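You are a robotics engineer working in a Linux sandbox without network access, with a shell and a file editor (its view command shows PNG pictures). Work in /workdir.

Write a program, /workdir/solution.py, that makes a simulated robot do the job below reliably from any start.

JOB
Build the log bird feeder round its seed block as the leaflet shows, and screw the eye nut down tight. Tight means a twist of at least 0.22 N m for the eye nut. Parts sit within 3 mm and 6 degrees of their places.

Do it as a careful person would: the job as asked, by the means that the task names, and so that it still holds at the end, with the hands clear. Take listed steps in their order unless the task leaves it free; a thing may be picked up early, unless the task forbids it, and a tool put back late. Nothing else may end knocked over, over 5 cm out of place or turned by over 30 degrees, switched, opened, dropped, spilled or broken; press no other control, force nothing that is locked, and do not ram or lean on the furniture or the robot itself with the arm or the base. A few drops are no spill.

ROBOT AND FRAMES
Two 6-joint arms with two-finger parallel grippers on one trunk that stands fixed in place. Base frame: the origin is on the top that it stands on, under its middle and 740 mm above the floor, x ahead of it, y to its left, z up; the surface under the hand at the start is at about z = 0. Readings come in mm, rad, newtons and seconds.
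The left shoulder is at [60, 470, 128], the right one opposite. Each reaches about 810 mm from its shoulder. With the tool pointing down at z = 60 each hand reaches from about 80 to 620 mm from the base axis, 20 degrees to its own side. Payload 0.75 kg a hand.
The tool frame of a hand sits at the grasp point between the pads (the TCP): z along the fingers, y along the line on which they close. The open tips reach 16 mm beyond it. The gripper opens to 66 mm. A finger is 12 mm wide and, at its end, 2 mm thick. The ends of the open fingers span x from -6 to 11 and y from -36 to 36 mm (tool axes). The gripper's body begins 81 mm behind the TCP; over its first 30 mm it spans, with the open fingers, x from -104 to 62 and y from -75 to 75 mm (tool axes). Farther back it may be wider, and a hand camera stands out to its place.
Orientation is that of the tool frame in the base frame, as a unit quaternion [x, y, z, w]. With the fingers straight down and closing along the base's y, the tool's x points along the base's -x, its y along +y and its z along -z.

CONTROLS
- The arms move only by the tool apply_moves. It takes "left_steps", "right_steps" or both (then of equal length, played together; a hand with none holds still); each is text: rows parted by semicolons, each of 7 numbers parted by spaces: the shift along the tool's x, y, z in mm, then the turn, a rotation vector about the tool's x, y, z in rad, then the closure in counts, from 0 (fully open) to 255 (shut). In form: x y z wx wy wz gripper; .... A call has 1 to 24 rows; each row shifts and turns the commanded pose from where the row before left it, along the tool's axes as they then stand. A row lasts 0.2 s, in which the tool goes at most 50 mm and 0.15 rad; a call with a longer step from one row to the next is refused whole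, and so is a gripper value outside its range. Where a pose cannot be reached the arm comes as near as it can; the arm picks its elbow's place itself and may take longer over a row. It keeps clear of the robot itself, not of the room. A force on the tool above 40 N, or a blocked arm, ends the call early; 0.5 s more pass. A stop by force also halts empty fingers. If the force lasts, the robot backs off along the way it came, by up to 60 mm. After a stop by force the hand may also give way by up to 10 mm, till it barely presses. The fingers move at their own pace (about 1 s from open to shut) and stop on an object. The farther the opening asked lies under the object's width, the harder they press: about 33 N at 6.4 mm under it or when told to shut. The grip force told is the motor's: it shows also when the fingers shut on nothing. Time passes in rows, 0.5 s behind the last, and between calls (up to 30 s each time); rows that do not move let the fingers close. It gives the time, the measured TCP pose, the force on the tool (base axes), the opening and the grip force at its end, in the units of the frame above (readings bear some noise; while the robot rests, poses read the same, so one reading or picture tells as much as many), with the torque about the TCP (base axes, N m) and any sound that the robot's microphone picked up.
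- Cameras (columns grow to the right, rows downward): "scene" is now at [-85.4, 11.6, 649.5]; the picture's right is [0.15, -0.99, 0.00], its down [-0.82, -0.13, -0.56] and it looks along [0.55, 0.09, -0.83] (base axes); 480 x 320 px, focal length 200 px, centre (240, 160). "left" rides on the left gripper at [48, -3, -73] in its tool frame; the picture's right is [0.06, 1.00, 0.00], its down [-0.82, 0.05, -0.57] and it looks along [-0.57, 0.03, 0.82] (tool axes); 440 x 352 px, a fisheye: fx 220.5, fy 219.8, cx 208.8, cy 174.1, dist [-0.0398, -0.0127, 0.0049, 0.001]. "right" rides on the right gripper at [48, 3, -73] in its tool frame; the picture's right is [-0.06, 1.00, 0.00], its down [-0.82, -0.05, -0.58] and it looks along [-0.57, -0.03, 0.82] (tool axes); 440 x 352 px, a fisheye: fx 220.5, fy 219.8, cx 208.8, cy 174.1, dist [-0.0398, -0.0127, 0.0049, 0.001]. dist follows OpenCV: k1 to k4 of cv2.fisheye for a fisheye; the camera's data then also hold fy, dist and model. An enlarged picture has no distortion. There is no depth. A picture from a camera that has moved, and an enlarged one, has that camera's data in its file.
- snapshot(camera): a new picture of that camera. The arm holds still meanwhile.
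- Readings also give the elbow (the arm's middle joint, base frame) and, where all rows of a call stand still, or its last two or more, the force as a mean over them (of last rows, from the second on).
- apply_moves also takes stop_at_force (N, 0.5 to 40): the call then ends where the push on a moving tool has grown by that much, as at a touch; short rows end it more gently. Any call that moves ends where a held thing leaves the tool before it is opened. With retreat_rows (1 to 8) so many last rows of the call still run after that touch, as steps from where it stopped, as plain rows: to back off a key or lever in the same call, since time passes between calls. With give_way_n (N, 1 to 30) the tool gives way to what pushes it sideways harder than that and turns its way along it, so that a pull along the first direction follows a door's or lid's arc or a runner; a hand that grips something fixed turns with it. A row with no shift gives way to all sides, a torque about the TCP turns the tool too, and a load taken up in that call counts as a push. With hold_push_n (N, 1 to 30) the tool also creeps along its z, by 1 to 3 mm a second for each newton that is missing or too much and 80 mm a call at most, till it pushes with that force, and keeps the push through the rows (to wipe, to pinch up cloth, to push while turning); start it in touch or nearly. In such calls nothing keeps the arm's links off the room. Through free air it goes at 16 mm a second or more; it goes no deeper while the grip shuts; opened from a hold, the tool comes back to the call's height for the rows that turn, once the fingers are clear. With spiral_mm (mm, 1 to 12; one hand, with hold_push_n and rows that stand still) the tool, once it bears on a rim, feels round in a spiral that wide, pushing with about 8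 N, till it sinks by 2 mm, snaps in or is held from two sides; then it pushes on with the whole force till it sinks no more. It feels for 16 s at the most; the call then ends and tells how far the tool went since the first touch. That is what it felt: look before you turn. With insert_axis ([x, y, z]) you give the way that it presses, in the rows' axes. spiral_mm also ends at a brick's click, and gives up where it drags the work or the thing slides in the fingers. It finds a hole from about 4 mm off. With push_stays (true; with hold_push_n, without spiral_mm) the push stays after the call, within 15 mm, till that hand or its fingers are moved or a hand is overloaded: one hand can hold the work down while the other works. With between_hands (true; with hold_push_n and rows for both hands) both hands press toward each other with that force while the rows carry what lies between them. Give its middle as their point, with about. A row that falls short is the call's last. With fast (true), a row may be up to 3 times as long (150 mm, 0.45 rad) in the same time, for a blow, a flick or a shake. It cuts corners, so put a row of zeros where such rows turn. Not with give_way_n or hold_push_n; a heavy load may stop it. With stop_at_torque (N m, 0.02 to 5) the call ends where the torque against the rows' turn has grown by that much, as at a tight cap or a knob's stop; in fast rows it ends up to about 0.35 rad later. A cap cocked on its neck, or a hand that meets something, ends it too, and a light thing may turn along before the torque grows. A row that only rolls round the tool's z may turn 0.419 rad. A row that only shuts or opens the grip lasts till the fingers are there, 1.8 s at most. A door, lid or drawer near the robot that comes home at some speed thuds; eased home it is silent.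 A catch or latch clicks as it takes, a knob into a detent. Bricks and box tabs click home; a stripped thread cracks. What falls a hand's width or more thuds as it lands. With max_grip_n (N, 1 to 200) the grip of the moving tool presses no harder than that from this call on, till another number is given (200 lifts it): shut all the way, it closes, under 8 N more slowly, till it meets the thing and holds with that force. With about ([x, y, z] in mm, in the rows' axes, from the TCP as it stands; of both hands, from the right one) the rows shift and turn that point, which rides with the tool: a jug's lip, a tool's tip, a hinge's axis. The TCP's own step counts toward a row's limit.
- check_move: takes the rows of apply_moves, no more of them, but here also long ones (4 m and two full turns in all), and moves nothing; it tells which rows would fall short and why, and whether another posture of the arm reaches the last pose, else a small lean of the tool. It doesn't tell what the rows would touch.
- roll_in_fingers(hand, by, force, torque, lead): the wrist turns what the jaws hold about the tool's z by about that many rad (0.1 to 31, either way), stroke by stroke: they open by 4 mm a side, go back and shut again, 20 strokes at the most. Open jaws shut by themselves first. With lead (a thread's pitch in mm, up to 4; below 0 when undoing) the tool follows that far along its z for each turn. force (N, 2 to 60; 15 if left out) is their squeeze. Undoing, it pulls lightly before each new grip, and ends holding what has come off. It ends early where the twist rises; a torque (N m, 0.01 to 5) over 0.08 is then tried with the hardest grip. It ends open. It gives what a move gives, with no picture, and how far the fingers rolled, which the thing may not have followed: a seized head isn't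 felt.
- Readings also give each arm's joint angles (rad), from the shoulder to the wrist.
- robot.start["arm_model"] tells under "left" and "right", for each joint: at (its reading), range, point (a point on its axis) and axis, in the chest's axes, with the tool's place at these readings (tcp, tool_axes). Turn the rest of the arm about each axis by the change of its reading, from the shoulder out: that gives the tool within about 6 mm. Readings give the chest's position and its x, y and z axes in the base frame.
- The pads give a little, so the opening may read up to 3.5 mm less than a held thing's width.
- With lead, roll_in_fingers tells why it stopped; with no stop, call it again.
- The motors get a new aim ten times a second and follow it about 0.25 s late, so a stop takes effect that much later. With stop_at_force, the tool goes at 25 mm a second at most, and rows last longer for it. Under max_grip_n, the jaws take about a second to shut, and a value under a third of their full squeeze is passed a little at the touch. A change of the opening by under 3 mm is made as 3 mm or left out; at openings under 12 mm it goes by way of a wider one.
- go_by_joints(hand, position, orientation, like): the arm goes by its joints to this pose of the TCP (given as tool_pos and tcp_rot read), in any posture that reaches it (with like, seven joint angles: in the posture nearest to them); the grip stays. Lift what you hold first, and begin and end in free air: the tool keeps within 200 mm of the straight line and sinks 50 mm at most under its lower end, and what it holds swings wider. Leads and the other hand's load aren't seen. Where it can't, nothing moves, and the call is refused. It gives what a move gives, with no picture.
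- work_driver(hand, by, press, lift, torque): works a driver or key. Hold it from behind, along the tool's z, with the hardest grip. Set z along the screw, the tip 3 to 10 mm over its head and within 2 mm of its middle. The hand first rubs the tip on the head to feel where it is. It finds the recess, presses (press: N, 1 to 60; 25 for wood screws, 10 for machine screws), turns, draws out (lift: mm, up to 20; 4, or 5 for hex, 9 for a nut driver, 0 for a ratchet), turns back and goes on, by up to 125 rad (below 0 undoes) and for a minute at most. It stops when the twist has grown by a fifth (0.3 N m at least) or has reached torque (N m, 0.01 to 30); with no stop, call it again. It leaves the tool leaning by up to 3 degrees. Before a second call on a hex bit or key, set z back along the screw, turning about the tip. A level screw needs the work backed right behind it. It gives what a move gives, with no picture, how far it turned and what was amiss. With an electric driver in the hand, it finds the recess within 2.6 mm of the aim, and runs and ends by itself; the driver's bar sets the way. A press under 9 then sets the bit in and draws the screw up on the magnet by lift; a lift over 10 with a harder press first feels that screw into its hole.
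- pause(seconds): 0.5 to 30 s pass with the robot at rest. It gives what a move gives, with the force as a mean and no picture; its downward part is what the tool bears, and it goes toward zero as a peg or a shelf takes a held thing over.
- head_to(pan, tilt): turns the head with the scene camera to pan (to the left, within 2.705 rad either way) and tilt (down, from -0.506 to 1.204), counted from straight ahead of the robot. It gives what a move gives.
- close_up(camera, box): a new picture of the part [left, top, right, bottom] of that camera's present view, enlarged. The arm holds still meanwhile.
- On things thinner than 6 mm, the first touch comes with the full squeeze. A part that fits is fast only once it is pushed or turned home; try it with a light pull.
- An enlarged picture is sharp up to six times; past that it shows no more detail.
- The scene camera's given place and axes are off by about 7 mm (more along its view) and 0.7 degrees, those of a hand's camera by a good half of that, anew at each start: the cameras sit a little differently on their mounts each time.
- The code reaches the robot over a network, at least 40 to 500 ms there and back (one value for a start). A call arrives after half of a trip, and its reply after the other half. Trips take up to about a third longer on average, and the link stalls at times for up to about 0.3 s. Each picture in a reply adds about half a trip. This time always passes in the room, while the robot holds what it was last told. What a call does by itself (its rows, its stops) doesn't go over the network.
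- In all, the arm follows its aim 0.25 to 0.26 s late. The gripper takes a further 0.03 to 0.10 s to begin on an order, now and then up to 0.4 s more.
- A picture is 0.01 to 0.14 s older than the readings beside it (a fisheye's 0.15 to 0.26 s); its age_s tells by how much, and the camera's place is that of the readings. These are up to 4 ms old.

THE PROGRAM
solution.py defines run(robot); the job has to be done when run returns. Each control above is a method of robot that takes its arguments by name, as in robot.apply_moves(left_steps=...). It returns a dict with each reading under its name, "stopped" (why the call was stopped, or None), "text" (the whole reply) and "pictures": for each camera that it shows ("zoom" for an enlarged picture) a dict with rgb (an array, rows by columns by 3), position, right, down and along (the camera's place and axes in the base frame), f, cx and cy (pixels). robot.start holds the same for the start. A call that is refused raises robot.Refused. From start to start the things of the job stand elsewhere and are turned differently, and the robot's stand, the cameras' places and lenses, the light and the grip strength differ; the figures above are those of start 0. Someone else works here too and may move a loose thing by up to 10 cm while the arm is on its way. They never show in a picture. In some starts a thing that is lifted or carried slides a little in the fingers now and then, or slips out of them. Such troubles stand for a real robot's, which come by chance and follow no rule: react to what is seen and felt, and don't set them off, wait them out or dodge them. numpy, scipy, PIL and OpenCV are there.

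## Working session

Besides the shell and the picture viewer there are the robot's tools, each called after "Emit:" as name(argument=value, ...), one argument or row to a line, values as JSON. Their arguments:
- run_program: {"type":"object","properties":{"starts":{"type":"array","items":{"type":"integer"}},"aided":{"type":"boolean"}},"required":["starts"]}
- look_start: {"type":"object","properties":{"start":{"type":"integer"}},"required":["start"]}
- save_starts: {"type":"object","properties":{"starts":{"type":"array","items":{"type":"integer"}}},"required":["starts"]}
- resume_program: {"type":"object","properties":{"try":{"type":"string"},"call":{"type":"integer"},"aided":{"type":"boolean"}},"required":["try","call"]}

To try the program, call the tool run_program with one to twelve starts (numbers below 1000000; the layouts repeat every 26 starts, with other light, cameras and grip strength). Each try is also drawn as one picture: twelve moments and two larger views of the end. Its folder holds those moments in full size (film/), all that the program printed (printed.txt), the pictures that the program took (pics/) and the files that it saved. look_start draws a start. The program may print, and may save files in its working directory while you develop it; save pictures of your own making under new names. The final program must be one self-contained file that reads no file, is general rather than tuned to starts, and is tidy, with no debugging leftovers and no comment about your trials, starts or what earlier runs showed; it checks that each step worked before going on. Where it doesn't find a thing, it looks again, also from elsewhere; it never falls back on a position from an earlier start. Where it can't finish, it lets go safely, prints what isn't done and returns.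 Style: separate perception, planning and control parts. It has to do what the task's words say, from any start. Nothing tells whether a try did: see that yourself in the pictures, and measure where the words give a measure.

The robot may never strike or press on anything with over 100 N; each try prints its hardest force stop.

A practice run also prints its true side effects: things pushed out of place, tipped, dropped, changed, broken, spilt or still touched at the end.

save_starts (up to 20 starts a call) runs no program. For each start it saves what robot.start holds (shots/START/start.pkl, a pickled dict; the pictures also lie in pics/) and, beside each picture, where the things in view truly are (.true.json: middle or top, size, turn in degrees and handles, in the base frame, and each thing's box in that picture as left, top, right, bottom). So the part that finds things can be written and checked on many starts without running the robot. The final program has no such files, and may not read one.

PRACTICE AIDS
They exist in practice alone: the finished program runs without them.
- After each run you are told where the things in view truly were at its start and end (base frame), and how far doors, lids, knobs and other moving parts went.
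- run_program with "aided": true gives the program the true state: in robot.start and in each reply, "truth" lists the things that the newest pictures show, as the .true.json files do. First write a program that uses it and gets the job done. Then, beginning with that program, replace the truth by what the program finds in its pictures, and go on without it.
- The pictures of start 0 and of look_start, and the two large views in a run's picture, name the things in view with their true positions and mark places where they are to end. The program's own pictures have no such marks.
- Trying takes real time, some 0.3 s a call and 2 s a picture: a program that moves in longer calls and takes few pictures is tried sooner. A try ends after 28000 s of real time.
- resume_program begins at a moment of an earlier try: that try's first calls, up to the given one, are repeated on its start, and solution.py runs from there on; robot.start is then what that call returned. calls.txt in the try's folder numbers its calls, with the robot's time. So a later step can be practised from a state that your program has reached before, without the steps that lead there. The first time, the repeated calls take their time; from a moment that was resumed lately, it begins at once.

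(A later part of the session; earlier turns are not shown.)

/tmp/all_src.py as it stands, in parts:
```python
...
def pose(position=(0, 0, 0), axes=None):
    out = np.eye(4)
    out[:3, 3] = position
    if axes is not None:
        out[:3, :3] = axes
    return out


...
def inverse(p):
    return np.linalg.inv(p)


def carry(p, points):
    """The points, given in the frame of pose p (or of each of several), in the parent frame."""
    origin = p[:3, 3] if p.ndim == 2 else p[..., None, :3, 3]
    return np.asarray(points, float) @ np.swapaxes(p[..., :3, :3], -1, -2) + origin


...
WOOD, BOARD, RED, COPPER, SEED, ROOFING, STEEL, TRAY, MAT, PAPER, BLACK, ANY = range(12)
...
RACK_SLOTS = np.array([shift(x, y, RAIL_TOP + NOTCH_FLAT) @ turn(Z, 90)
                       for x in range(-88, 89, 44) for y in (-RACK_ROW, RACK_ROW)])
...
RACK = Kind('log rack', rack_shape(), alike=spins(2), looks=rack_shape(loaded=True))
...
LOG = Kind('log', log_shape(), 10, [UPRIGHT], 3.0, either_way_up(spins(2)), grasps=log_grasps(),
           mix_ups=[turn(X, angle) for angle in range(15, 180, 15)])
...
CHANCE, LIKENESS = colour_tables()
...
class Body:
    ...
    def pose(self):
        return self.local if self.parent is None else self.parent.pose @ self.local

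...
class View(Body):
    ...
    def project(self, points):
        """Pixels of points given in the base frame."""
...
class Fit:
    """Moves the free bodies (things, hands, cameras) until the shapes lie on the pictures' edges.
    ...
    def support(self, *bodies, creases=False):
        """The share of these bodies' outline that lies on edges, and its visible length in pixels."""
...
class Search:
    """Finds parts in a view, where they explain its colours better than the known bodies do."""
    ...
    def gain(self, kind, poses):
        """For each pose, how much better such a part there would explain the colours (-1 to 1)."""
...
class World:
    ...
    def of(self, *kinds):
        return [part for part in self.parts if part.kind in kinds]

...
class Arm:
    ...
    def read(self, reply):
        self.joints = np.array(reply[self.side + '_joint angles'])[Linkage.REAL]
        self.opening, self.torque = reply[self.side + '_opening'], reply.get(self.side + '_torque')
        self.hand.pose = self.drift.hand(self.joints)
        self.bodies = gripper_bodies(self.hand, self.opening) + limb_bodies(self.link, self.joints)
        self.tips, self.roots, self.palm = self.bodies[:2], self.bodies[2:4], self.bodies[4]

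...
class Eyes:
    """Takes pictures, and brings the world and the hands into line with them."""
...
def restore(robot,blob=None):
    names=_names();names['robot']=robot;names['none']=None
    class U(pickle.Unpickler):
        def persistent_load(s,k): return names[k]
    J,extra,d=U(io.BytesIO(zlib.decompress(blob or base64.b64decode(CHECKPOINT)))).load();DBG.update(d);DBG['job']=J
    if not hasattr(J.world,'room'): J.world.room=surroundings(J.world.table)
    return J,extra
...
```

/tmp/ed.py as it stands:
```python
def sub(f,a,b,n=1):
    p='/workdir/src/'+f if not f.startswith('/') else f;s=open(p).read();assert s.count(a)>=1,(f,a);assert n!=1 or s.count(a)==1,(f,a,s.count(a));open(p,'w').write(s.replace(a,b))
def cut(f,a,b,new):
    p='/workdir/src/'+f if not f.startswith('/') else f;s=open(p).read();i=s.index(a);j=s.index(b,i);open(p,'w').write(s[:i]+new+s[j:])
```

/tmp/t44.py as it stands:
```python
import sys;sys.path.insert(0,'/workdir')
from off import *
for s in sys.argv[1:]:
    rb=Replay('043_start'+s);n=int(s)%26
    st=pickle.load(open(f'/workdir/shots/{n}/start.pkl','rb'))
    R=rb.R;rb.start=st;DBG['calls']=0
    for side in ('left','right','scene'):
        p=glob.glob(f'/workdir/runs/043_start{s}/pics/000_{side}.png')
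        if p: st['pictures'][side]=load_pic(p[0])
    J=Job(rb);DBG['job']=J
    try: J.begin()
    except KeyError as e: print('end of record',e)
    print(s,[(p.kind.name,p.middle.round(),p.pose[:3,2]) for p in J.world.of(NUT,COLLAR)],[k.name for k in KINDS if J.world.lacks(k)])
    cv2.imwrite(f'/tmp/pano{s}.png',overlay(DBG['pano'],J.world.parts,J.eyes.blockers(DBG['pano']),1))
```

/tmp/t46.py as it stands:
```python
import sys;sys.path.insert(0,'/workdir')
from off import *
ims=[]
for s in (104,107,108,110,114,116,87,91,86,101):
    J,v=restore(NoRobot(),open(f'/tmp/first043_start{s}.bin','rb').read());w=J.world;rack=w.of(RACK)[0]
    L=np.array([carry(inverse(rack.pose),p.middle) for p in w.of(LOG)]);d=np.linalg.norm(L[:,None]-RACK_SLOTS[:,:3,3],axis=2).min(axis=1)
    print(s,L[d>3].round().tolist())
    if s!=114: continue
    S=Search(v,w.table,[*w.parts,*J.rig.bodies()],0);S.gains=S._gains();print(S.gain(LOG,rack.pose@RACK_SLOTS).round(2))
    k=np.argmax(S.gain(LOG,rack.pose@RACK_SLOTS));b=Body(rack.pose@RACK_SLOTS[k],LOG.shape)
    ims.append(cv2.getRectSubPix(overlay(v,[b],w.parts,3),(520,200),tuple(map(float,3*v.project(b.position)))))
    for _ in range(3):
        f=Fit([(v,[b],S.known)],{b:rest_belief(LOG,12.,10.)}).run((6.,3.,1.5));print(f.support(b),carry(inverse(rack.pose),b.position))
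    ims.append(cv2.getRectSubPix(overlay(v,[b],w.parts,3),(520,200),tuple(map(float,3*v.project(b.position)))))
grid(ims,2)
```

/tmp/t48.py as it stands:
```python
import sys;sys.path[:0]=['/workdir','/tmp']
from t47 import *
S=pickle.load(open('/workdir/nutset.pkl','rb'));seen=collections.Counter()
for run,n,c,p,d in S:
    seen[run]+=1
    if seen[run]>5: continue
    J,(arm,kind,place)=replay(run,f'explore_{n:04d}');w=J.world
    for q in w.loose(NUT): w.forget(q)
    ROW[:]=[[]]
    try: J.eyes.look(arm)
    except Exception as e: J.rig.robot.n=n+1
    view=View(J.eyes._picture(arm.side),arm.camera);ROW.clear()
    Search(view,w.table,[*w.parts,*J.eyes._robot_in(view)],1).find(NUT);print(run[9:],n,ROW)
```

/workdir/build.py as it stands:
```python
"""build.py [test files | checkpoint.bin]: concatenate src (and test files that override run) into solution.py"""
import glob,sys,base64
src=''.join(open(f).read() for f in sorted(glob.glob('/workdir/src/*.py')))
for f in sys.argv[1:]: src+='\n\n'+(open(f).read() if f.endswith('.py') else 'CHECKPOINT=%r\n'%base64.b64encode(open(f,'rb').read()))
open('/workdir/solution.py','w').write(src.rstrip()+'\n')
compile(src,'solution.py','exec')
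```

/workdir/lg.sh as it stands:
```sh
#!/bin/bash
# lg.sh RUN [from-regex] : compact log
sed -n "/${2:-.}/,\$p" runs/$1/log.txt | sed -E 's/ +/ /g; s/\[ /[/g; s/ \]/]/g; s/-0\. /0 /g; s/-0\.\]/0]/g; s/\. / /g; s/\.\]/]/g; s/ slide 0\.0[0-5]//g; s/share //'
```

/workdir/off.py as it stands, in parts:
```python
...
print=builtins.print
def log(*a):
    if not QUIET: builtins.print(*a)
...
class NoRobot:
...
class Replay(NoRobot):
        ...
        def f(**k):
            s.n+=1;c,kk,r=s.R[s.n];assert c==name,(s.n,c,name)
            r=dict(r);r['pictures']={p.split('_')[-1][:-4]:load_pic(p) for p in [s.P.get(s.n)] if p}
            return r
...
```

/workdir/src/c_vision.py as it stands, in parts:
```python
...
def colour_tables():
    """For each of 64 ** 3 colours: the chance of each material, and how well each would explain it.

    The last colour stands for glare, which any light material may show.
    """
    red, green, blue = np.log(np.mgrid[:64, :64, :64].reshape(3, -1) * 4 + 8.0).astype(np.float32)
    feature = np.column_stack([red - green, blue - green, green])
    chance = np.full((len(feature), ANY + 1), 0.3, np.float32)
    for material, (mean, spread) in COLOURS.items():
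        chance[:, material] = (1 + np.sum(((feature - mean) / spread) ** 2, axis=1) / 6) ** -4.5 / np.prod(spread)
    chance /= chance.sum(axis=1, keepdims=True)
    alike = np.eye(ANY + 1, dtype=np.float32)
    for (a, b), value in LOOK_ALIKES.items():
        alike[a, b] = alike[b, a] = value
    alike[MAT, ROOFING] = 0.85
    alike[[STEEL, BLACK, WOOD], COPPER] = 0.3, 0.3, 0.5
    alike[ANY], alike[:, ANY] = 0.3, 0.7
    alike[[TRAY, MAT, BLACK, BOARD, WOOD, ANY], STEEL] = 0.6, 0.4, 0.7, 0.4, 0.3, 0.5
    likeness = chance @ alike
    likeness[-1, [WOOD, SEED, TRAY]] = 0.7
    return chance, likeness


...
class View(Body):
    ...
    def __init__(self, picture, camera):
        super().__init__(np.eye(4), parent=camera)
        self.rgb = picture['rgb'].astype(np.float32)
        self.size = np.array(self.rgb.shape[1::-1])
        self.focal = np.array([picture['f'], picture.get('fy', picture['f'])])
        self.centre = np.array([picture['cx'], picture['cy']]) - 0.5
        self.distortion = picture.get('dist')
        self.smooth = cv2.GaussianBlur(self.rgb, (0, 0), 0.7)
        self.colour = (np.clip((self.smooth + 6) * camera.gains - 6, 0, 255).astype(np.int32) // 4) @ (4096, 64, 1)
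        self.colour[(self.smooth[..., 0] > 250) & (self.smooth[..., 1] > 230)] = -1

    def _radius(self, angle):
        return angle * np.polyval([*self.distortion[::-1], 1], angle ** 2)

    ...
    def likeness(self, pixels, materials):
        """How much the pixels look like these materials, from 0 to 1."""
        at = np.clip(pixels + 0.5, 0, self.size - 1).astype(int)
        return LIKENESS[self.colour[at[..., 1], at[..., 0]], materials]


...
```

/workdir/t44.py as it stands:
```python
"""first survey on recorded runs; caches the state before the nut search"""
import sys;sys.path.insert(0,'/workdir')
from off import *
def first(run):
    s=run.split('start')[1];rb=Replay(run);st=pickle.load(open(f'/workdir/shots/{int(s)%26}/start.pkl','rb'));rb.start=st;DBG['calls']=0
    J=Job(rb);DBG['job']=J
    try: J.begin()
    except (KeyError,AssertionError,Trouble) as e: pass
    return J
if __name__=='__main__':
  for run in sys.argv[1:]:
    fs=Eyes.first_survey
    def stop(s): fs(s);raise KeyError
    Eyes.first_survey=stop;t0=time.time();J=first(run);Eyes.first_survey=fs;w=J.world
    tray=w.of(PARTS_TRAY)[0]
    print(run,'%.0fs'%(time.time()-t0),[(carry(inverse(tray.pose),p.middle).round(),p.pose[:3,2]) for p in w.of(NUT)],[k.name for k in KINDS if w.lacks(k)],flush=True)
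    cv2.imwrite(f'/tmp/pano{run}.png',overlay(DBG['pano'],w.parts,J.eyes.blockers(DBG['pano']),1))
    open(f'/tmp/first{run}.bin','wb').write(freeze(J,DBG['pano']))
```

```bash
cd /workdir && cat > /tmp/t51.py <<'E'
import sys;sys.path.insert(0,'/workdir')
import off,t44
from off import *
_run=Fit.run;ON=[]
def run(f,s):
    b=list(f.free)[0] if len(f.free)==1 else None;p=b and b.pose;_run(f,s)
    if ON and b: ON.append((carry(inverse(ON[0]),p[:3,3]).round().tolist(),carry(inverse(ON[0]),b.position).round().tolist(),round(float(f.support(b)[0]),2),round(float(ON[1].gain(LOG,b.pose[None])[0]),2)))
    return f
Fit.run=run;_find=Search.find
def find(s,kind):
    if kind is LOG: ON[:]=[[b for b in s.known if b.shape is RACK.shape][0].pose,s]
    r=_find(s,kind)
    if kind is LOG and r[0] and r[1]<0.9: print('->',carry(inverse(ON[0]),r[0].position).round(),'%.2f'%r[1],[x for x in ON[2:] if x[0][0]<-55][:4])
    ON.clear();return r
Search.find=find
fs=Eyes.first_survey
def stop(s): fs(s);raise KeyError
Eyes.first_survey=stop
for s in sys.argv[1:]: print(s);t44.first('043_start'+s)
E
QUIET=1 python3 /tmp/t51.py 101 110 | cut -c1-250
```

```text
101
-> [-0. 76. 26.] 0.85 []
-> [188.  10.  14.] 0.88 []
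-> [41. 78. 23.] 0.82 [([-88.0, -76.0, 26.0], [-86.0, -77.0, 28.0], 0.84, 0.56), ([-69.0, -83.0, 21.0], [-72.0, -83.0, 19.0], 0.35, 0.61)]
-> [-86. -77.  28.] 0.84 [([-80.0, -79.0, 11.0], [-79.0, -80.0, 12.0], 0.37, 0.64), ([-88.0, -76.0, 26.0], [-86.0, -77.0, 28.0], 0.84, 0.56)]
-> [87. 77. 25.] 0.89 []
-> [-47. -76.  24.] 0.70 []
-> [-46. -76.  24.] 0.70 []
-> [-43.  75.  28.] 0.71 [([-81.0, 82.0, 11.0], [-76.0, 89.0, 8.0], 0.31, 0.42), ([-64.0, 70.0, 29.0], [-62.0, 74.0, 26.0], 0.29, 0.47), ([-88.0, 76.0, 26.0], [-91.0, 77.0, 24.0], 0.53, 0.4)]
-> [-91.  77.  24.] 0.53 [([-82.0, 74.0, 29.0], [-88.0, 75.0, 28.0], 0.51, 0.41), ([-88.0, 76.0, 26.0], [-91.0, 77.0, 24.0], 0.53, 0.4), ([-97.0, 90.0, 21.0], [-98.0, 80.0, 18.0], 0.48, 0.44)]
-> [-95.  79.  21.] 0.52 [([-94.0, 77.0, 22.0], [-95.0, 79.0, 21.0], 0.52, 0.42), ([-88.0, 76.0, 26.0], [-91.0, 77.0, 24.0], 0.53, 0.4), ([-84.0, 77.0, 21.0], [-86.0, 78.0, 22.0], 0.32, 0.37)]
-> [-95.  82.   4.] 0.79 [([-102.0, 81.0, 11.0], [-95.0, 82.0, 4.0], 0.79, 0.32), ([-85.0, 74.0, 29.0], [-89.0, 76.0, 27.0], 0.51, 0.41), ([-88.0, 76.0, 26.0], [-91.0, 77.0, 24.0], 0.53, 0.4)]
110
-> [-45.  77.  22.] 0.86 [([-67.0, 73.0, 22.0], [-67.0, 71.0, 20.0], 0.44, 0.24)]
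-> [  3. -77.  28.] 0.84 [([-75.0, 73.0, 22.0], [-73.0, 74.0, 18.0], 0.82, 0.17), ([-78.0, 7.0, 22.0], [-80.0, 6.0, 22.0], 0.35, 0.21), ([-87.0, -57.0, 21.0], [-88.0, -59.0, 23.0], 0.73, 0.24)]
-> [-42. -77.  26.] 0.75 [([-79.0, 76.0, 21.0], [-79.0, 76.0, 23.0], 0.39, 0.28)]
-> [-80.  77.  22.] 0.39 [([-79.0, 77.0, 21.0], [-80.0, 77.0, 22.0], 0.39, 0.28), ([-79.0, 53.0, 21.0], [-83.0, 44.0, 23.0], 0.27, 0.17)]
-> [-78.  76.  24.] 0.42 [([-77.0, 73.0, 21.0], [-78.0, 76.0, 24.0], 0.42, 0.28)]
-> [-79.  76.  24.] 0.42 [([-76.0, 75.0, 22.0], [-79.0, 76.0, 24.0], 0.42, 0.28)]
-> [-79.  76.  24.] 0.42 [([-77.0, 73.0, 21.0], [-79.0, 76.0, 24.0], 0.42, 0.28), ([-79.0, 38.0, 21.0], [-81.0, 43.0, 25.0], 0.25, 0.16)]
```

```bash
cd /workdir && cat > /tmp/t50.py <<'E'
import sys;sys.path.insert(0,'/workdir')
from off import *
np.set_printoptions(precision=2)
for s in (101,114,107,91):
    J,v=restore(NoRobot(),open(f'/tmp/first043_start{s}.bin','rb').read());w=J.world;rack=w.of(RACK)[0]
    slots=rack.pose@RACK_SLOTS;c=v.project(slots[np.argmax(slots[:,0,3]-slots[:,1,3]),:3,3]).round().astype(int);print(s,J.eyes.head.gains)
    for dy in range(-7,4,2):
        k=v.colour[c[1]+dy,c[0]];x=np.log((v.smooth[c[1]+dy,c[0]]+6)*J.eyes.head.gains);print('  ',v.smooth[c[1]+dy,c[0]].round(),np.array([x[0]-x[1],x[2]-x[1],x[1]]),(CHANCE[k]*10).round().astype(int),'%.2f'%LIKENESS[k,WOOD])
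E
python3 /tmp/t50.py
```

```text
101 [1.06 1.09 1.21]
   [240. 233. 180.] [ 0.   -0.14  5.56] [0 0 0 0 0 0 3 0 0 6 0 0] 0.03
   [240. 233. 181.] [-0.   -0.14  5.56] [0 0 0 0 0 0 2 0 0 7 0 0] 0.02
   [238. 230. 178.] [ 0.   -0.14  5.55] [0 0 0 0 0 0 2 0 0 7 0 0] 0.02
   [241. 225. 166.] [ 0.04 -0.19  5.53] [1 0 0 0 1 0 3 0 0 5 0 0] 0.13
   [237. 201. 134.] [ 0.13 -0.29  5.42] [4 1 0 0 5 0 0 0 0 0 0 0] 0.78
   [227. 173. 103.] [ 0.23 -0.39  5.27] [6 2 0 0 3 0 0 0 0 0 0 0] 0.86
114 [1.09 1.1  1.1 ]
   [254. 255. 213.] [-0.01 -0.17  5.65] [0 0 0 0 0 0 1 1 0 8 0 0] 0.70
   [254. 255. 217.] [-0.01 -0.15  5.65] [0 0 0 0 0 0 1 1 0 8 0 0] 0.70
   [254. 254. 215.] [-0.01 -0.16  5.65] [0 0 0 0 0 0 1 1 0 8 0 0] 0.70
   [255. 254. 204.] [-0.   -0.21  5.65] [0 0 0 0 0 0 1 1 0 8 0 0] 0.70
   [255. 240. 172.] [ 0.05 -0.32  5.6 ] [0 0 0 0 0 0 1 1 0 8 0 0] 0.70
   [251. 203. 131.] [ 0.2  -0.41  5.43] [4 1 0 0 5 0 0 0 0 0 0 0] 0.82
107 [1.16 1.17 1.18]
   [253. 252. 193.] [-0.   -0.26  5.71] [0 0 0 0 0 0 1 1 0 8 0 0] 0.70
   [254. 254. 198.] [-0.01 -0.24  5.72] [0 0 0 0 0 0 1 1 0 8 0 0] 0.70
   [255. 254. 197.] [-0.   -0.24  5.72] [0 0 0 0 0 0 1 1 0 8 0 0] 0.70
   [254. 240. 178.] [ 0.05 -0.29  5.67] [0 0 0 0 0 0 1 1 0 8 0 0] 0.70
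   [253. 213. 145.] [ 0.16 -0.37  5.55] [4 1 0 0 5 0 0 0 0 0 0 0] 0.72
   [238. 185. 117.] [ 0.24 -0.43  5.41] [5 1 0 0 5 0 0 0 0 0 0 0] 0.83
91 [1.08 1.06 1.09]
   [232. 229. 188.] [ 0.04 -0.16  5.52] [0 0 0 0 0 0 3 0 0 6 0 0] 0.05
   [232. 229. 193.] [ 0.03 -0.14  5.52] [0 0 0 0 0 0 2 0 0 7 0 0] 0.03
   [233. 228. 191.] [ 0.04 -0.14  5.51] [0 0 0 0 0 0 2 0 0 7 0 0] 0.04
   [234. 222. 174.] [ 0.07 -0.21  5.49] [1 0 0 0 2 0 2 0 0 3 0 0] 0.33
   [231. 200. 140.] [ 0.16 -0.31  5.38] [4 1 0 0 4 0 0 0 0 0 0 0] 0.80
   [214. 166. 106.] [ 0.26 -0.4   5.21] [7 1 0 0 2 0 0 0 0 0 0 0] 0.88
```

```bash
cd /workdir && cat > /tmp/e6.py <<'E'
exec(open('/tmp/ed.py').read())
sub('c_vision.py','''    likeness[-1, [WOOD, SEED, TRAY]] = 0.7''','''    likeness[-1, [WOOD, SEED, TRAY]] = 0.7, 0.5, 0.3''')
cut('c_vision.py','        self.colour = (np.clip','\n    def _radius','''        balanced = np.clip((self.smooth + 6) * camera.gains - 6, 0, 255).astype(np.int32)
        self.colour = (balanced // 4) @ (4096, 64, 1)
        glare = (balanced[..., 1] > 222) & (balanced[..., 0] > balanced[..., 2] + 10)
        self.colour[glare | (self.smooth[..., :2].min(axis=2) > 250)] = -1
''')
E
python3 /tmp/e6.py; export OMP_NUM_THREADS=1 QUIET=1; (python3 t44.py 043_start{104,107,108,110,114} > /tmp/a.txt 2>&1 & python3 t44.py 043_start{116,87,91,86,101} > /tmp/b.txt 2>&1; wait); cat /tmp/a.txt /tmp/b.txt | cut -c1-200;  python3 /tmp/t46.py | grep -v np.fl | tr '\n' ' '; python3 t26.py 28 31 33 35 37 40 43 47 50 51 2>&1 | cut -c1-80 | tail -12; python3 /tmp/t48.py | awk '{printf "%s %s %s|",$1,$5,$6}'
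```

```text
043_start104 18s [(array([116.,  51.,  16.]), array([ 0.9, -0.3, -0.3]))] []
043_start107 17s [(array([102.,  92.,  18.]), array([ 0.8, -0.6, -0.2]))] []
043_start108 18s [(array([86., 28., 20.]), array([ 0.3, -0.9, -0.3]))] []
043_start110 17s [(array([88., 60., 32.]), array([-0., -0.,  1.]))] []
043_start114 20s [(array([121.,  78.,  15.]), array([-0.9, -0.5, -0. ]))] []
043_start116 18s [] ['eye nut']
043_start87 20s [(array([114.,  40.,  25.]), array([ 0.5, -0.8, -0.3]))] []
043_start91 19s [(array([88., 60., 32.]), array([-0., -0.,  1.]))] []
043_start86 18s [] ['eye nut']
043_start101 19s [(array([98., 59., 20.]), array([-0.9,  0.3, -0.2]))] []
104 [] 107 [] 108 [] 110 [[141.0, -90.0, 11.0]] 114 [] [ 0. -0.  0.  0.  0.  0. -0.  0.  0. -0.] 116 [] 87 [[-93.0, 76.0, 26.0], [83.0, 76.0, 26.0], [-5.0, 76.0, 26.0], [-49.0, -76.0, 26.0], [-5.0, -76.0, 26.0], [37.0, -75.0, 28.0], [-93.0, -76.0, 26.0], [39.0, 76.0, 26.0], [83.0, -76.0, 26.0], [-49.0, 76.0, 26.0]] 91 [] 86 [] 101 [[186.0, 11.0, 11.0]] 28 2 16s lacks [] eye nut unknown [618. 398.  26.] | (array([610., 378.,  22.]),
31 5 22s lacks ['collar'] tray [ -1. -45.   0.] tilt 0/0 | eye nut? [-1.  1.  0.
33 7 14s lacks [] eye nut unknown [553. 300.  11.] | (array([553., 299.,  32.]),
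35 9 18s lacks [] collar unknown [574. 349.  11.] | eye nut unknown [569. 302.  
37 11 17s lacks [] roof [-3. -1.  3.] tilt 3/0 | eye nut unknown [619. 418.  19.
40 14 18s lacks [] log [ -4. -22.   3.] tilt 0/0 | collar unknown [574. 448.  11
43 17 17s lacks [] eye nut unknown [557. 430.  24.] | (array([566., 411.,  20.])
47 21 16s lacks [] collar unknown [620. 288.  11.] | eye nut? [ 2. -0. -1.] tilt
50 24 21s lacks [] eye nut unknown [563. 345.  30.] | (array([564., 325.,  22.])
51 25 16s lacks [] roof [-3. -2.  7.] tilt 4/0 | eye nut unknown [543. 408.  25.
80 429, 0.68]]|89 272, 0.54]]|89 269, 0.67]]|95 285, 0.51]]|85 75, 0.56]]|85 187, 0.68]]|85 191, 0.67]]|85 272, 0.67]]|85 188, 0.88]]|101 450, 0.54]]|101 467, 0.59]]|86 411, 0.62]]|86 310, 0.47]]|86 264, 0.57]]|86 324, 0.7]]|87 257, 0.67]]|87 329, 0.65]]|87 309, 0.55]]|87 297, 0.53]]|87 382, 0.52]]|91 198, 0.56]]|91 257, 0.69]]|91 -59], [[616,|91 242, 0.69]]|91 247, 0.69]]|
```

```bash
cd /workdir && OMP_NUM_THREADS=1 python3 mock.py 1 8 && python3 build.py exp/dbg.py; rm -rf src_043; cp -r src src_044; python3 -m pyflakes solution.py 2>&1 | head
```

```text
1 Hlog Heye OK | cpu 22
8 Hlog*3 Heye OK | cpu 25
python3.13: No module named pyflakes
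```

Emit:
run_program(
  starts=[87,91,86,101,104,107,108,110],
  aided=true,
)

```text
start 87: the program ran to its end; ended at 1887 s after 1110 calls; force stops 2, the hardest at 40 N; side effects: none; picture: runs/044_start87/film.png
truly, at the start (base frame, mm): feeder floor middle [419.0, -54.0, 103.0], turned 91.0 degrees; notched log middle [548.0, -386.0, 26.0], turned 90.0 degrees; notched log middle [548.0, -234.0, 26.0], turned 90.0 degrees; notched log middle [504.0, -386.0, 26.0], turned 90.0 degrees; notched log middle [504.0, -234.0, 26.0], turned 90.0 degrees; notched log middle [460.0, -386.0, 26.0], turned 90.0 degrees; notched log middle [460.0, -234.0, 26.0], turned 90.0 degrees; notched log middle [416.0, -386.0, 26.0], turned 90.0 degrees; notched log middle [416.0, -234.0, 26.0], turned 90.0 degrees; notched log middle [372.0, -386.0, 26.0], turned 90.0 degrees; notched log middle [372.0, -234.0, 26.0], turned 90.0 degrees; seed block middle [534.0, 132.0, 49.0], turned 88.0 degrees; gable middle [400.0, 117.0, 46.0], turned 178.0 degrees; gable middle [402.0, 161.0, 46.0], turned 178.0 degrees; feeder roof middle [406.0, 333.0, 47.0], turned -76.0 degrees; copper collar middle [570.0, 349.0, 16.0], turned 119.0 degrees
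truly, at the end (base frame, mm): feeder floor middle [435.0, -47.0, 103.0], turned 79.0 degrees; notched log middle [478.0, -55.0, 83.0], turned 78.0 degrees; notched log middle [444.0, -2.0, 35.0], turned -11.0 degrees; notched log middle [390.0, -36.0, 83.0], turned -102.0 degrees; notched log middle [426.0, -90.0, 35.0], turned -11.0 degrees; notched log middle [424.0, -90.0, 99.0], turned 168.0 degrees; notched log middle [479.0, -54.0, 51.0], turned 78.0 degrees; notched log middle [443.0, -2.0, 98.0], turned 168.0 degrees; notched log middle [425.0, -90.0, 67.0], turned -12.0 degrees; notched log middle [444.0, -2.0, 67.0], turned 169.0 degrees; notched log middle [391.0, -37.0, 51.0], turned 78.0 degrees; seed block middle [433.0, -45.0, 53.0], turned 100.0 degrees; gable middle [389.0, -37.0, 134.0], turned 78.0 degrees; feeder roof middle [434.0, -46.0, 151.0], turned 78.0 degrees; copper collar middle [434.0, -47.0, 192.0], turned 101.0 degrees; eye nut middle [435.0, -46.0, 219.0], turned -74.0 degrees
c443 Trouble: the collar is not where it was
c769 Trouble: the right arm was stopped: stopped in row 4 (right hand): the force on the tool passed its limit at 40 N (the readings are from after the stop); the commanded pose is now the measured one
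c1110 The feeder is built and the eye nut is tight.
c1110 t 1887 real 3202

start 91: the program ran to its end; ended at 1370 s after 969 calls; force stops 1, the hardest at 40 N; side effects: none; picture: runs/044_start91/film.png
truly, at the start (base frame, mm): feeder floor middle [488.0, 57.0, 103.0], turned 93.0 degrees; notched log middle [598.0, -286.0, 26.0], turned 90.0 degrees; notched log middle [598.0, -134.0, 26.0], turned 90.0 degrees; notched log middle [554.0, -286.0, 26.0], turned 90.0 degrees; notched log middle [554.0, -134.0, 26.0], turned 90.0 degrees; notched log middle [510.0, -286.0, 26.0], turned 90.0 degrees; notched log middle [510.0, -134.0, 26.0], turned 90.0 degrees; notched log middle [466.0, -286.0, 26.0], turned 90.0 degrees; notched log middle [466.0, -134.0, 26.0], turned 90.0 degrees; notched log middle [422.0, -286.0, 26.0], turned 90.0 degrees; notched log middle [422.0, -134.0, 26.0], turned 90.0 degrees; seed block middle [701.0, 218.0, 26.0], turned -95.0 degrees; gable middle [457.0, 202.0, 46.0], turned 178.0 degrees; gable middle [458.0, 246.0, 46.0], turned 178.0 degrees; feeder roof middle [467.0, 384.0, 48.0], turned 88.0 degrees; copper collar middle [593.0, 309.0, 16.0], turned 88.0 degrees
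truly, at the end (base frame, mm): feeder floor middle [491.0, 58.0, 103.0], turned 93.0 degrees; notched log middle [492.0, 13.0, 35.0], turned -177.0 degrees; notched log middle [489.0, 101.0, 99.0], turned -177.0 degrees; notched log middle [489.0, 103.0, 35.0], turned -177.0 degrees; notched log middle [493.0, 11.0, 99.0], turned 3.0 degrees; notched log middle [493.0, 13.0, 67.0], turned 3.0 degrees; notched log middle [446.0, 55.0, 83.0], turned 92.0 degrees; notched log middle [490.0, 102.0, 67.0], turned 3.0 degrees; notched log middle [446.0, 55.0, 51.0], turned 92.0 degrees; gable middle [446.0, 54.0, 134.0], turned 93.0 degrees; feeder roof middle [491.0, 57.0, 151.0], turned 93.0 degrees; copper collar middle [491.0, 57.0, 192.0], turned 127.0 degrees; eye nut middle [646.0, -113.0, 7.0], turned -102.0 degrees; lamp battery middle [270.0, -670.0, 141.0], turned 94.0 degrees; battery charger middle [440.0, -730.0, 150.0], turned -90.0 degrees; kitchen scale middle [120.0, -730.0, 129.0], turned 180.0 degrees
c569 Trouble: no hand can take the collar
c755 Trouble: the left arm was stopped: stopped in row 3 (left hand): the force on the tool passed its limit at 40 N (the readings are from after the stop); the commanded pose is now the measured one
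c773 Trouble: the eye nut is not where it was
c817 Trouble: no hand can take the eye nut
c832 Trouble: no hand can take the eye nut
c847 Trouble: no hand can take the eye nut
c862 Trouble: no hand can take the eye nut
c877 Trouble: no hand can take the eye nut
c892 Trouble: no hand can take the eye nut
c907 Trouble: no hand can take the eye nut
c922 Trouble: no hand can take the eye nut
c937 Trouble: no hand can take the eye nut
c952 Trouble: no hand can take the eye nut
c967 Trouble: no hand can take the eye nut
c969 Not done. Still to be put in place: 1 x eye nut; then the eye nut has to be tightened.
c969 t 1370 real 2123

start 86: the program ran to its end; ended at 1993 s after 1217 calls; force stops 1, the hardest at 40 N; side effects: none; picture: runs/044_start86/film.png
truly, at the start (base frame, mm): feeder floor middle [490.0, 38.0, 103.0], turned 90.0 degrees; notched log middle [598.0, -336.0, 26.0], turned 90.0 degrees; notched log middle [598.0, -184.0, 26.0], turned 90.0 degrees; notched log middle [554.0, -336.0, 26.0], turned 90.0 degrees; notched log middle [554.0, -184.0, 26.0], turned 90.0 degrees; notched log middle [510.0, -336.0, 26.0], turned 90.0 degrees; notched log middle [510.0, -184.0, 26.0], turned 90.0 degrees; notched log middle [466.0, -336.0, 26.0], turned 90.0 degrees; notched log middle [466.0, -184.0, 26.0], turned 90.0 degrees; notched log middle [422.0, -336.0, 26.0], turned 90.0 degrees; notched log middle [422.0, -184.0, 26.0], turned 90.0 degrees; seed block middle [599.0, 189.0, 49.0], turned 88.0 degrees; gable middle [466.0, 173.0, 46.0], turned 178.0 degrees; gable middle [467.0, 217.0, 46.0], turned 178.0 degrees; feeder roof middle [476.0, 355.0, 48.0], turned 88.0 degrees; copper collar middle [591.0, 300.0,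 16.0], turned 118.0 degrees
truly, at the end (base frame, mm): feeder floor middle [462.0, 4.0, 103.0], turned 78.0 degrees; notched log middle [471.0, 48.0, 35.0], turned 168.0 degrees; notched log middle [452.0, -38.0, 99.0], turned -12.0 degrees; notched log middle [452.0, -38.0, 67.0], turned -12.0 degrees; notched log middle [470.0, 50.0, 98.0], turned -12.0 degrees; notched log middle [471.0, 50.0, 67.0], turned 168.0 degrees; notched log middle [418.0, 16.0, 83.0], turned 78.0 degrees; notched log middle [506.0, -3.0, 82.0], turned 78.0 degrees; notched log middle [418.0, 14.0, 51.0], turned 78.0 degrees; notched log middle [506.0, -4.0, 51.0], turned 78.0 degrees; notched log middle [453.0, -40.0, 35.0], turned 168.0 degrees; seed block middle [462.0, 6.0, 53.0], turned 14.0 degrees; gable middle [416.0, 15.0, 134.0], turned 78.0 degrees; feeder roof middle [460.0, 6.0, 151.0], turned 78.0 degrees; copper collar middle [461.0, 5.0, 192.0], turned -176.0 degrees; eye nut middle [462.0, 4.0, 219.0], turned -149.0 degrees
c740 Trouble: a part has slipped from the right hand
c742 Trouble: the right arm was stopped: stopped in row 5 (right hand): the force on the tool passed its limit at 40 N (the readings are from after the stop); the commanded pose is now the measured one
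c1217 The feeder is built and the eye nut is tight.
c1217 t 1993 real 3370

start 101: the program ran to its end; ended at 4403 s after 1880 calls; force stops 0; side effects: none; picture: runs/044_start101/film.png
truly, at the start (base frame, mm): feeder floor middle [478.0, 61.0, 103.0], turned 90.0 degrees; notched log middle [598.0, -286.0, 26.0], turned 90.0 degrees; notched log middle [598.0, -134.0, 26.0], turned 90.0 degrees; notched log middle [554.0, -286.0, 26.0], turned 90.0 degrees; notched log middle [554.0, -134.0, 26.0], turned 90.0 degrees; notched log middle [510.0, -286.0, 26.0], turned 90.0 degrees; notched log middle [510.0, -134.0, 26.0], turned 90.0 degrees; notched log middle [466.0, -286.0, 26.0], turned 90.0 degrees; notched log middle [466.0, -134.0, 26.0], turned 90.0 degrees; notched log middle [422.0, -286.0, 26.0], turned 90.0 degrees; notched log middle [324.0, -221.0, 11.0], turned -125.0 degrees; seed block middle [692.0, 205.0, 26.0], turned -87.0 degrees; gable middle [455.0, 210.0, 46.0], turned 179.0 degrees; gable middle [456.0, 254.0, 46.0], turned 179.0 degrees; feeder roof middle [412.0, 442.0, 43.0], turned -105.0 degrees; eye nut middle [602.0, 396.0, 18.0], turned -102.0 degrees
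truly, at the end (base frame, mm): feeder floor middle [482.0, 60.0, 103.0], turned 90.0 degrees; notched log middle [439.0, 57.0, 83.0], turned 89.0 degrees; notched log middle [484.0, 13.0, 99.0], turned 2.0 degrees; notched log middle [482.0, 13.0, 67.0], turned -179.0 degrees; notched log middle [438.0, 58.0, 51.0], turned 89.0 degrees; notched log middle [484.0, 103.0, 67.0], turned -179.0 degrees; notched log middle [482.0, 104.0, 35.0], turned -179.0 degrees; notched log middle [482.0, 14.0, 35.0], turned -180.0 degrees; gable middle [439.0, 57.0, 134.0], turned 91.0 degrees; feeder roof middle [482.0, 58.0, 153.0], turned -89.0 degrees; eye nut middle [604.0, 394.0, 18.0], turned -96.0 degrees; lamp battery middle [270.0, -670.0, 141.0], turned 94.0 degrees; battery charger middle [440.0, -730.0, 150.0], turned -90.0 degrees; kitchen scale middle [120.0, -730.0, 129.0], turned -180.0 degrees; battery charger power button middle [482.0, -778.0, 183.0], slid to -0.0 (shut 0.0, open 3.0); feeder roof board middle [507.0, 337.0, 13.0], turned 87.0 degrees
truly, parts that move: battery charger power button slides from 0 (shut) to 3 (open) mm: -0 at the start, -0 to -0 on the way, -0 at the end
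c713 Trouble: a part has slipped from the left hand
c852 Trouble: no collar is to be found
c970 Trouble: the right camera does not show things where they should be
c992 Trouble: the left arm has fallen short
c1122 Trouble: no collar is to be found
c1264 Trouble: the right camera does not show things where they should be
c1273 Trouble: the left arm has fallen short
c1393 Trouble: the right camera does not show things where they should be
c1500 Trouble: no collar is to be found
c1632 Trouble: no collar is to be found
c1741 Trouble: the right camera does not show things where they should be
c1878 Trouble: no collar is to be found
c1880 Not done. Still to be put in place: 1 x collar, 1 x eye nut; then the eye nut has to be tightened.
c1880 t 4403 real 5501

start 104: the program ran to its end; ended at 2466 s after 1353 calls; force stops 0; side effects: none; picture: runs/044_start104/film.png
truly, at the start (base frame, mm): feeder floor middle [445.0, 30.0, 103.0], turned 94.0 degrees; notched log middle [598.0, -336.0, 26.0], turned 90.0 degrees; notched log middle [598.0, -184.0, 26.0], turned 90.0 degrees; notched log middle [554.0, -336.0, 26.0], turned 90.0 degrees; notched log middle [554.0, -184.0, 26.0], turned 90.0 degrees; notched log middle [510.0, -336.0, 26.0], turned 90.0 degrees; notched log middle [510.0, -184.0, 26.0], turned 90.0 degrees; notched log middle [466.0, -336.0, 26.0], turned 90.0 degrees; notched log middle [466.0, -184.0, 26.0], turned 90.0 degrees; notched log middle [422.0, -336.0, 26.0], turned 90.0 degrees; notched log middle [422.0, -184.0, 26.0], turned 90.0 degrees; seed block middle [584.0, 187.0, 49.0], turned 93.0 degrees; gable middle [452.0, 161.0, 46.0], turned -177.0 degrees; gable middle [450.0, 205.0, 46.0], turned -177.0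 degrees; feeder roof middle [395.0, 363.0, 42.0], turned 25.0 degrees; copper collar middle [573.0, 250.0, 16.0], turned 1.0 degrees
truly, at the end (base frame, mm): feeder floor middle [461.0, 34.0, 103.0], turned 68.0 degrees; notched log middle [445.0, -8.0, 35.0], turned -22.0 degrees; notched log middle [478.0, 73.0, 98.0], turned 157.0 degrees; notched log middle [480.0, 74.0, 67.0], turned -23.0 degrees; notched log middle [420.0, 49.0, 83.0], turned 67.0 degrees; notched log middle [444.0, -10.0, 98.0], turned 157.0 degrees; notched log middle [421.0, 50.0, 51.0], turned 68.0 degrees; notched log middle [503.0, 14.0, 83.0], turned -113.0 degrees; notched log middle [504.0, 16.0, 51.0], turned 68.0 degrees; notched log middle [445.0, -9.0, 67.0], turned -23.0 degrees; seed block middle [462.0, 34.0, 53.0], turned 113.0 degrees; gable middle [419.0, 49.0, 134.0], turned 68.0 degrees; feeder roof middle [461.0, 32.0, 151.0], turned 68.0 degrees; copper collar middle [460.0, 34.0, 192.0], turned 11.0 degrees; eye nut middle [461.0, 34.0, 219.0], turned -128.0 degrees; lamp battery middle [270.0, -720.0, 141.0], turned 94.0 degrees
c218 Trouble: a part has slipped from the right hand
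c600 Trouble: the right arm has fallen short
c1353 The feeder is built and the eye nut is tight.
c1353 t 2466 real 4068

start 107: the program ran to its end; ended at 2121 s after 1311 calls; force stops 0; side effects: none; picture: runs/044_start107/film.png
truly, at the start (base frame, mm): feeder floor middle [423.0, 61.0, 103.0], turned 89.0 degrees; notched log middle [548.0, -286.0, 26.0], turned 90.0 degrees; notched log middle [548.0, -134.0, 26.0], turned 90.0 degrees; notched log middle [504.0, -286.0, 26.0], turned 90.0 degrees; notched log middle [504.0, -134.0, 26.0], turned 90.0 degrees; notched log middle [460.0, -286.0, 26.0], turned 90.0 degrees; notched log middle [460.0, -134.0, 26.0], turned 90.0 degrees; notched log middle [416.0, -286.0, 26.0], turned 90.0 degrees; notched log middle [416.0, -134.0, 26.0], turned 90.0 degrees; notched log middle [372.0, -286.0, 26.0], turned 90.0 degrees; notched log middle [372.0, -134.0, 26.0], turned 90.0 degrees; seed block middle [580.0, 186.0, 49.0], turned -148.0 degrees; gable middle [419.0, 200.0, 46.0], turned -180.0 degrees; gable middle [419.0, 244.0, 46.0], turned -180.0 degrees; feeder roof middle [347.0, 429.0, 42.0], turned -17.0 degrees; copper collar middle [574.0, 344.0, 16.0], turned 38.0 degrees
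truly, at the end (base frame, mm): feeder floor middle [426.0, 68.0, 103.0], turned 70.0 degrees; notched log middle [411.0, 25.0, 67.0], turned -20.0 degrees; notched log middle [441.0, 109.0, 98.0], turned -19.0 degrees; notched log middle [410.0, 25.0, 99.0], turned -19.0 degrees; notched log middle [384.0, 82.0, 83.0], turned 70.0 degrees; notched log middle [469.0, 52.0, 82.0], turned 70.0 degrees; notched log middle [442.0, 110.0, 67.0], turned -20.0 degrees; notched log middle [469.0, 52.0, 51.0], turned 70.0 degrees; notched log middle [384.0, 83.0, 51.0], turned 70.0 degrees; notched log middle [441.0, 111.0, 35.0], turned -20.0 degrees; notched log middle [411.0, 26.0, 35.0], turned 160.0 degrees; seed block middle [424.0, 67.0, 53.0], turned -108.0 degrees; gable middle [383.0, 83.0, 134.0], turned 70.0 degrees; feeder roof middle [426.0, 68.0, 151.0], turned -110.0 degrees; copper collar middle [425.0, 70.0, 192.0], turned 122.0 degrees; eye nut middle [426.0, 68.0, 219.0], turned 41.0 degrees
c668 Trouble: the eye nut is not where it was
c1311 The feeder is built and the eye nut is tight.
c1311 t 2121 real 3487

start 108: the program ran to its end; ended at 2067 s after 1169 calls; force stops 0; side effects: none; picture: runs/044_start108/film.png
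truly, at the start (base frame, mm): feeder floor middle [461.0, 55.0, 103.0], turned 75.0 degrees; notched log middle [596.0, -298.0, 26.0], turned 90.0 degrees; notched log middle [597.0, -146.0, 26.0], turned 90.0 degrees; notched log middle [552.0, -298.0, 26.0], turned 90.0 degrees; notched log middle [553.0, -146.0, 26.0], turned 90.0 degrees; notched log middle [508.0, -298.0, 26.0], turned 90.0 degrees; notched log middle [509.0, -146.0, 26.0], turned 90.0 degrees; notched log middle [464.0, -297.0, 26.0], turned 90.0 degrees; notched log middle [465.0, -145.0, 26.0], turned 90.0 degrees; notched log middle [420.0, -297.0, 26.0], turned 90.0 degrees; notched log middle [421.0, -145.0, 26.0], turned 90.0 degrees; seed block middle [666.0, 133.0, 27.0], turned -160.0 degrees; gable middle [471.0, 210.0, 46.0], turned -177.0 degrees; gable middle [469.0, 254.0, 46.0], turned -177.0 degrees; feeder roof middle [459.0, 398.0, 48.0], turned -92.0 degrees; eye nut middle [593.0, 374.0, 18.0], turned 6.0 degrees
truly, at the end (base frame, mm): feeder floor middle [473.0, 59.0, 103.0], turned 61.0 degrees; notched log middle [513.0, 38.0, 51.0], turned 60.0 degrees; notched log middle [495.0, 100.0, 98.0], turned 151.0 degrees; notched log middle [452.0, 21.0, 67.0], turned -29.0 degrees; notched log middle [513.0, 38.0, 83.0], turned 61.0 degrees; notched log middle [496.0, 99.0, 67.0], turned -29.0 degrees; notched log middle [451.0, 21.0, 99.0], turned -28.0 degrees; notched log middle [434.0, 82.0, 51.0], turned 60.0 degrees; notched log middle [434.0, 82.0, 83.0], turned 61.0 degrees; notched log middle [452.0, 21.0, 35.0], turned 151.0 degrees; notched log middle [496.0, 99.0, 35.0], turned 151.0 degrees; seed block middle [472.0, 61.0, 53.0], turned -24.0 degrees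; gable middle [434.0, 83.0, 134.0], turned 61.0 degrees; feeder roof middle [472.0, 61.0, 151.0], turned -119.0 degrees; copper collar middle [473.0, 61.0, 192.0], turned 15.0 degrees; eye nut middle [473.0, 59.0, 219.0], turned -98.0 degrees
c1169 The feeder is built and the eye nut is tight.
c1169 t 2067 real 3361

start 110: the program ran to its end; ended at 2117 s after 1196 calls; force stops 0; side effects: none; picture: runs/044_start110/film.png
truly, at the start (base frame, mm): feeder floor middle [453.0, 80.0, 103.0], turned 83.0 degrees; notched log middle [598.0, -286.0, 26.0], turned 90.0 degrees; notched log middle [598.0, -134.0, 26.0], turned 90.0 degrees; notched log middle [554.0, -286.0, 26.0], turned 90.0 degrees; notched log middle [554.0, -134.0, 26.0], turned 90.0 degrees; notched log middle [510.0, -286.0, 26.0], turned 90.0 degrees; notched log middle [510.0, -134.0, 26.0], turned 90.0 degrees; notched log middle [466.0, -286.0, 26.0], turned 90.0 degrees; notched log middle [466.0, -134.0, 26.0], turned 90.0 degrees; notched log middle [422.0, -286.0, 26.0], turned 90.0 degrees; notched log middle [369.0, -120.0, 11.0], turned 99.0 degrees; seed block middle [600.0, 142.0, 27.0], turned -11.0 degrees; gable middle [451.0, 227.0, 46.0], turned -179.0 degrees; gable middle [450.0, 271.0, 46.0], turned -179.0 degrees; feeder roof middle [451.0, 433.0, 48.0], turned 175.0 degrees; copper collar middle [598.0, 357.0, 16.0], turned 11.0 degrees
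truly, at the end (base frame, mm): feeder floor middle [449.0, 90.0, 103.0], turned 71.0 degrees; notched log middle [436.0, 46.0, 67.0], turned 162.0 degrees; notched log middle [436.0, 47.0, 99.0], turned 163.0 degrees; notched log middle [465.0, 131.0, 67.0], turned 162.0 degrees; notched log middle [407.0, 103.0, 82.0], turned 72.0 degrees; notched log middle [407.0, 103.0, 51.0], turned 72.0 degrees; notched log middle [493.0, 75.0, 83.0], turned 72.0 degrees; notched log middle [435.0, 47.0, 35.0], turned 161.0 degrees; notched log middle [493.0, 75.0, 51.0], turned 72.0 degrees; notched log middle [464.0, 133.0, 35.0], turned -18.0 degrees; notched log middle [463.0, 132.0, 98.0], turned -17.0 degrees; seed block middle [451.0, 91.0, 53.0], turned -124.0 degrees; gable middle [406.0, 103.0, 134.0], turned 73.0 degrees; feeder roof middle [448.0, 90.0, 151.0], turned 73.0 degrees; copper collar middle [448.0, 89.0, 192.0], turned -64.0 degrees; eye nut middle [449.0, 90.0, 219.0], turned 37.0 degrees
c1196 The feeder is built and the eye nut is tight.
c1196 t 2117 real 3912
```

```bash
cd /workdir && tail -3 /tmp/mon.txt; sort -k2 -n /tmp/mon.txt | tail -1; ./lg.sh 044_start91 'take eye' | cut -c1-190 | grep -v '^rack' | sed -n '1,52p'
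```

```text
19:00:26 329 1 0.00 0.02 0.11 2/124 11889
19:01:26 330 1 0.03 0.03 0.11 2/124 11898
19:02:26 330 1 0.01 0.02 0.10 2/124 11907
17:38:24 2721 33 0.73 0.97 1.11 2/168 10927
take eye nut cost 1.2 left [582.7 383.9 11.3 88.5 0.3 0] [582.9 390.7 38.6 -91.6 -50.3 -180] w 7.0
 L118 c661 l 0.79/1708 0.81/772 hand [-0.2 0.6 0.8 -0.1 -0.1 0.1] tgt [0.1 0.3 0.7 -0.3 -0.1 0.3] fl [0.3 -0.1 0] Terr [-1.8 -0.1 -2.8] yaw 1 tilt 1/0 
 grip left 5.3 33.4
watch [508.6 -160.1 239.1 -171.9 -4.9 85.2]
 L119 c676 l 0.66/4564 0.62/219 hand [0.5 -1.2 2 0.1 0.2 0.1] held [-0.5 -0.2 0.3 -0.7 -0.1 -0.7] fl [-0.3 -0.5 0.4] T none 
 L120 c681 l 0.67/3714 0.59/96 0.39/681 hand [0.2 -0.3 0.2 0.1 0 0.1] held [0.8 0.6 -0.9 -0.1 -3.2 -1.6] tgt [0.5 -1.2 0 0 0 -0.1] fl [0.5 -1.2 -0.1] Terr [0 0 -0.1] yaw 0 tilt 0/0 
 L121 c685 l 0.67/3686 0.78/85 0.41/703 hand [-0.3 -0.2 0.5 0 0 0] held [-0.3 0.1 -0.8 -0.4 -2.7 0.1] tgt [0 -0.7 0 0 0 0.1] fl [0 -0.7 0.1] Terr [0 0 -0.1] yaw 0 tilt 0/0 
 sighted [('roof', array([-1.2, 0.1, 189.7, 89.8, -0.4, 0.3])), ('collar', array([0.4, 0.2, 189.6, -20 , 0.8, 0.2]))]
 L122 c691 l 0.69/4903 0.40/976 hand [-0.4 0.4 -0.2 0 -0.1 0] held [1.2 0.3 -0.3 1.1 0.5 0.9] fl [-0.1 1.6 0] T none 
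 misfit align [[-1.3, -2.3, 8.2]]
 L123 c706 l 0.70/4782 0.41/812 hand [0.1 0.2 0.2 0 -0.1 0] held [-1.6 -0.2 0.4 -0.5 1.5 1.1] fl [0 0.4 0] T none 
 misfit align [[-1.8, -1.8, 6.2]]
 L124 c721 l 0.71/4858 0.45/857 hand [-0.3 0 -0.2 0 0 -0.1] held [-0.1 -0.3 0.3 0.5 0.3 0.2] fl [0.1 0.2 0] T none 
 misfit align [[-1.1, -1.5, 6.1]]
 L125 c736 l 0.71/4876 0.46/883 hand [-0.3 -0.2 -0.4 0 0 0] held [0 -0.2 0.2 0.2 0.7 0.3] fl [0.6 0.2 0] T none 
 misfit align [[-0.5, -0.5, 6.0]]
 L126 c751 l 0.74/4908 0.67/885 hand [0.2 0.2 0.2 0.1 -0.1 0.1] held [-1 0.2 1.9 0.5 -1.6 -0.4] fl [0.1 0.1 0] T none 
 misfit align [[1.1, -0.2, 3.2]]
 misfit entries [[-0.1, 0.2, 2.7]]
 dip 7.7 moved [0.2 0.1 0.3]
 !! 755 apply_moves stopped in row 3 (left hand): the force on the tool passed its limit at 40 N (the readings are from after the stop); the commanded pose is now the measured one | stops so
PRINT c755 Trouble: the left arm was stopped: stopped in row 3 (left hand): the force on the tool passed its limit at 40 N (the readings are from after the stop); the commanded pose is now t
CP 755 stage 1 try 2 t 1085 real 1826
 dip -8.0 moved [-0.1 -0.9 2.8]
 dip 0.0 moved [0 -0.2 0]
 !! 758 apply_moves None | heard: thud / stops so far: 1, the hardest at 40 N
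survey c 763
 L127 c773 l 0.56/2489 0.09/708 hand [-1 -0.5 2.3 0 0 -0.1] tgt [-0.2 0.6 0.5 0 0 -12.7] fl [-0.3 0.4 0] T none 
PRINT c773 Trouble: the eye nut is not where it was
CP 773 stage 0 try 1 t 1113 real 1857
survey c 775
check eye nut
 L128 c786 r 0.69/3941 0.10/872 hand [-0.6 1.3 0.7 -0.3 0 0.1] tgt [1.1 1.3 1.5 -0.3 -0.1 44.1] fl [0.9 0.4 0.2] T none BEST [-0.1 0.1 0.3 -0.1 -0.1 27.7] 0.11
 judged eye nut False 0.11 [0 0 0 0 0 0] SEAT T none
 L129 c792 r 0.69/3854 0.07/776 hand [-0.9 1 0.5 -0.2 -0.1 0.1] tgt [-0.3 0.6 0.7 -0.2 -0.1 62.1] fl [-0.4 0.2 0] T none BEST [-0.1 0.3 1 -0.2 -0.1 65] 0.13
 judged eye nut False 0.13 [0 0 0 0 0 0] SEAT T none
 L130 c798 r 0.74/4582 0.12/746 hand [0.5 0.9 1.5 -0.1 0 -0.1] tgt [0.2 -0.2 -1.3 -0.1 0 -6.6] fl [0.3 -0.3 0] T none BEST [0 0 -0.2 0 0 -0.2] 0.12
 judged eye nut False 0.12 [0 0 0 0 0 0] SEAT T none
check collar
 L131 c802 r 0.79/4403 0.89/421 hand [0 -0.3 0.2 0 0.1 0] tgt [0.1 -1.3 0 0.7 -0.2 0.1] fl [0.1 -0.4 -0.1] Terr [-0.1 0.3 2.2] yaw -54 tilt 0/0 
 judged collar True 0.89 [-1.1 0 0.1 -0.3 -0.8 0.2] SEAT Terr [-0.2 1.5 2.1] yaw -54 tilt 1/0
survey c 804
explore eye nut [621.6 -116.6 17.9] right [595.9 -162.6 78.6 59.5 -44.3 -179.3]
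 L132 c814 r 0.76/1825 hand [-0.2 -0.7 -1.9 0.1 -0.1 0] fl [0 0.1 -0.5] 
 L133 c817 r 0.71/2955 0.58/907 hand [0 0.1 0 0.1 -0.1 0] tgt [2.9 8.6 -0.4 -167.2 56.4 -35.3] fl [-0.2 0.1 -0.1] T none BEST [1.2 4.4 -0.5 -170.1 44.5 -36.1] 0.65
 -> [(array([655 , -123.1, 12.5, 79.1, 4.5, -101.9]), np.True_)]
make room eye nut
PRINT c817 Trouble: no hand can take the eye nut
CP 817 stage 1 try 3 t 1184 real 1927
survey c 819
explore eye nut [634.4 -119.5 8.1] right [593.4 -156.7 66.4 39.1 -44.1 -179.1]
 L134 c829 r 0.71/1056 hand [-0.1 -0.6 -1 0 0 -0.1] fl [-0.2 -0.1 -0.4] 
```

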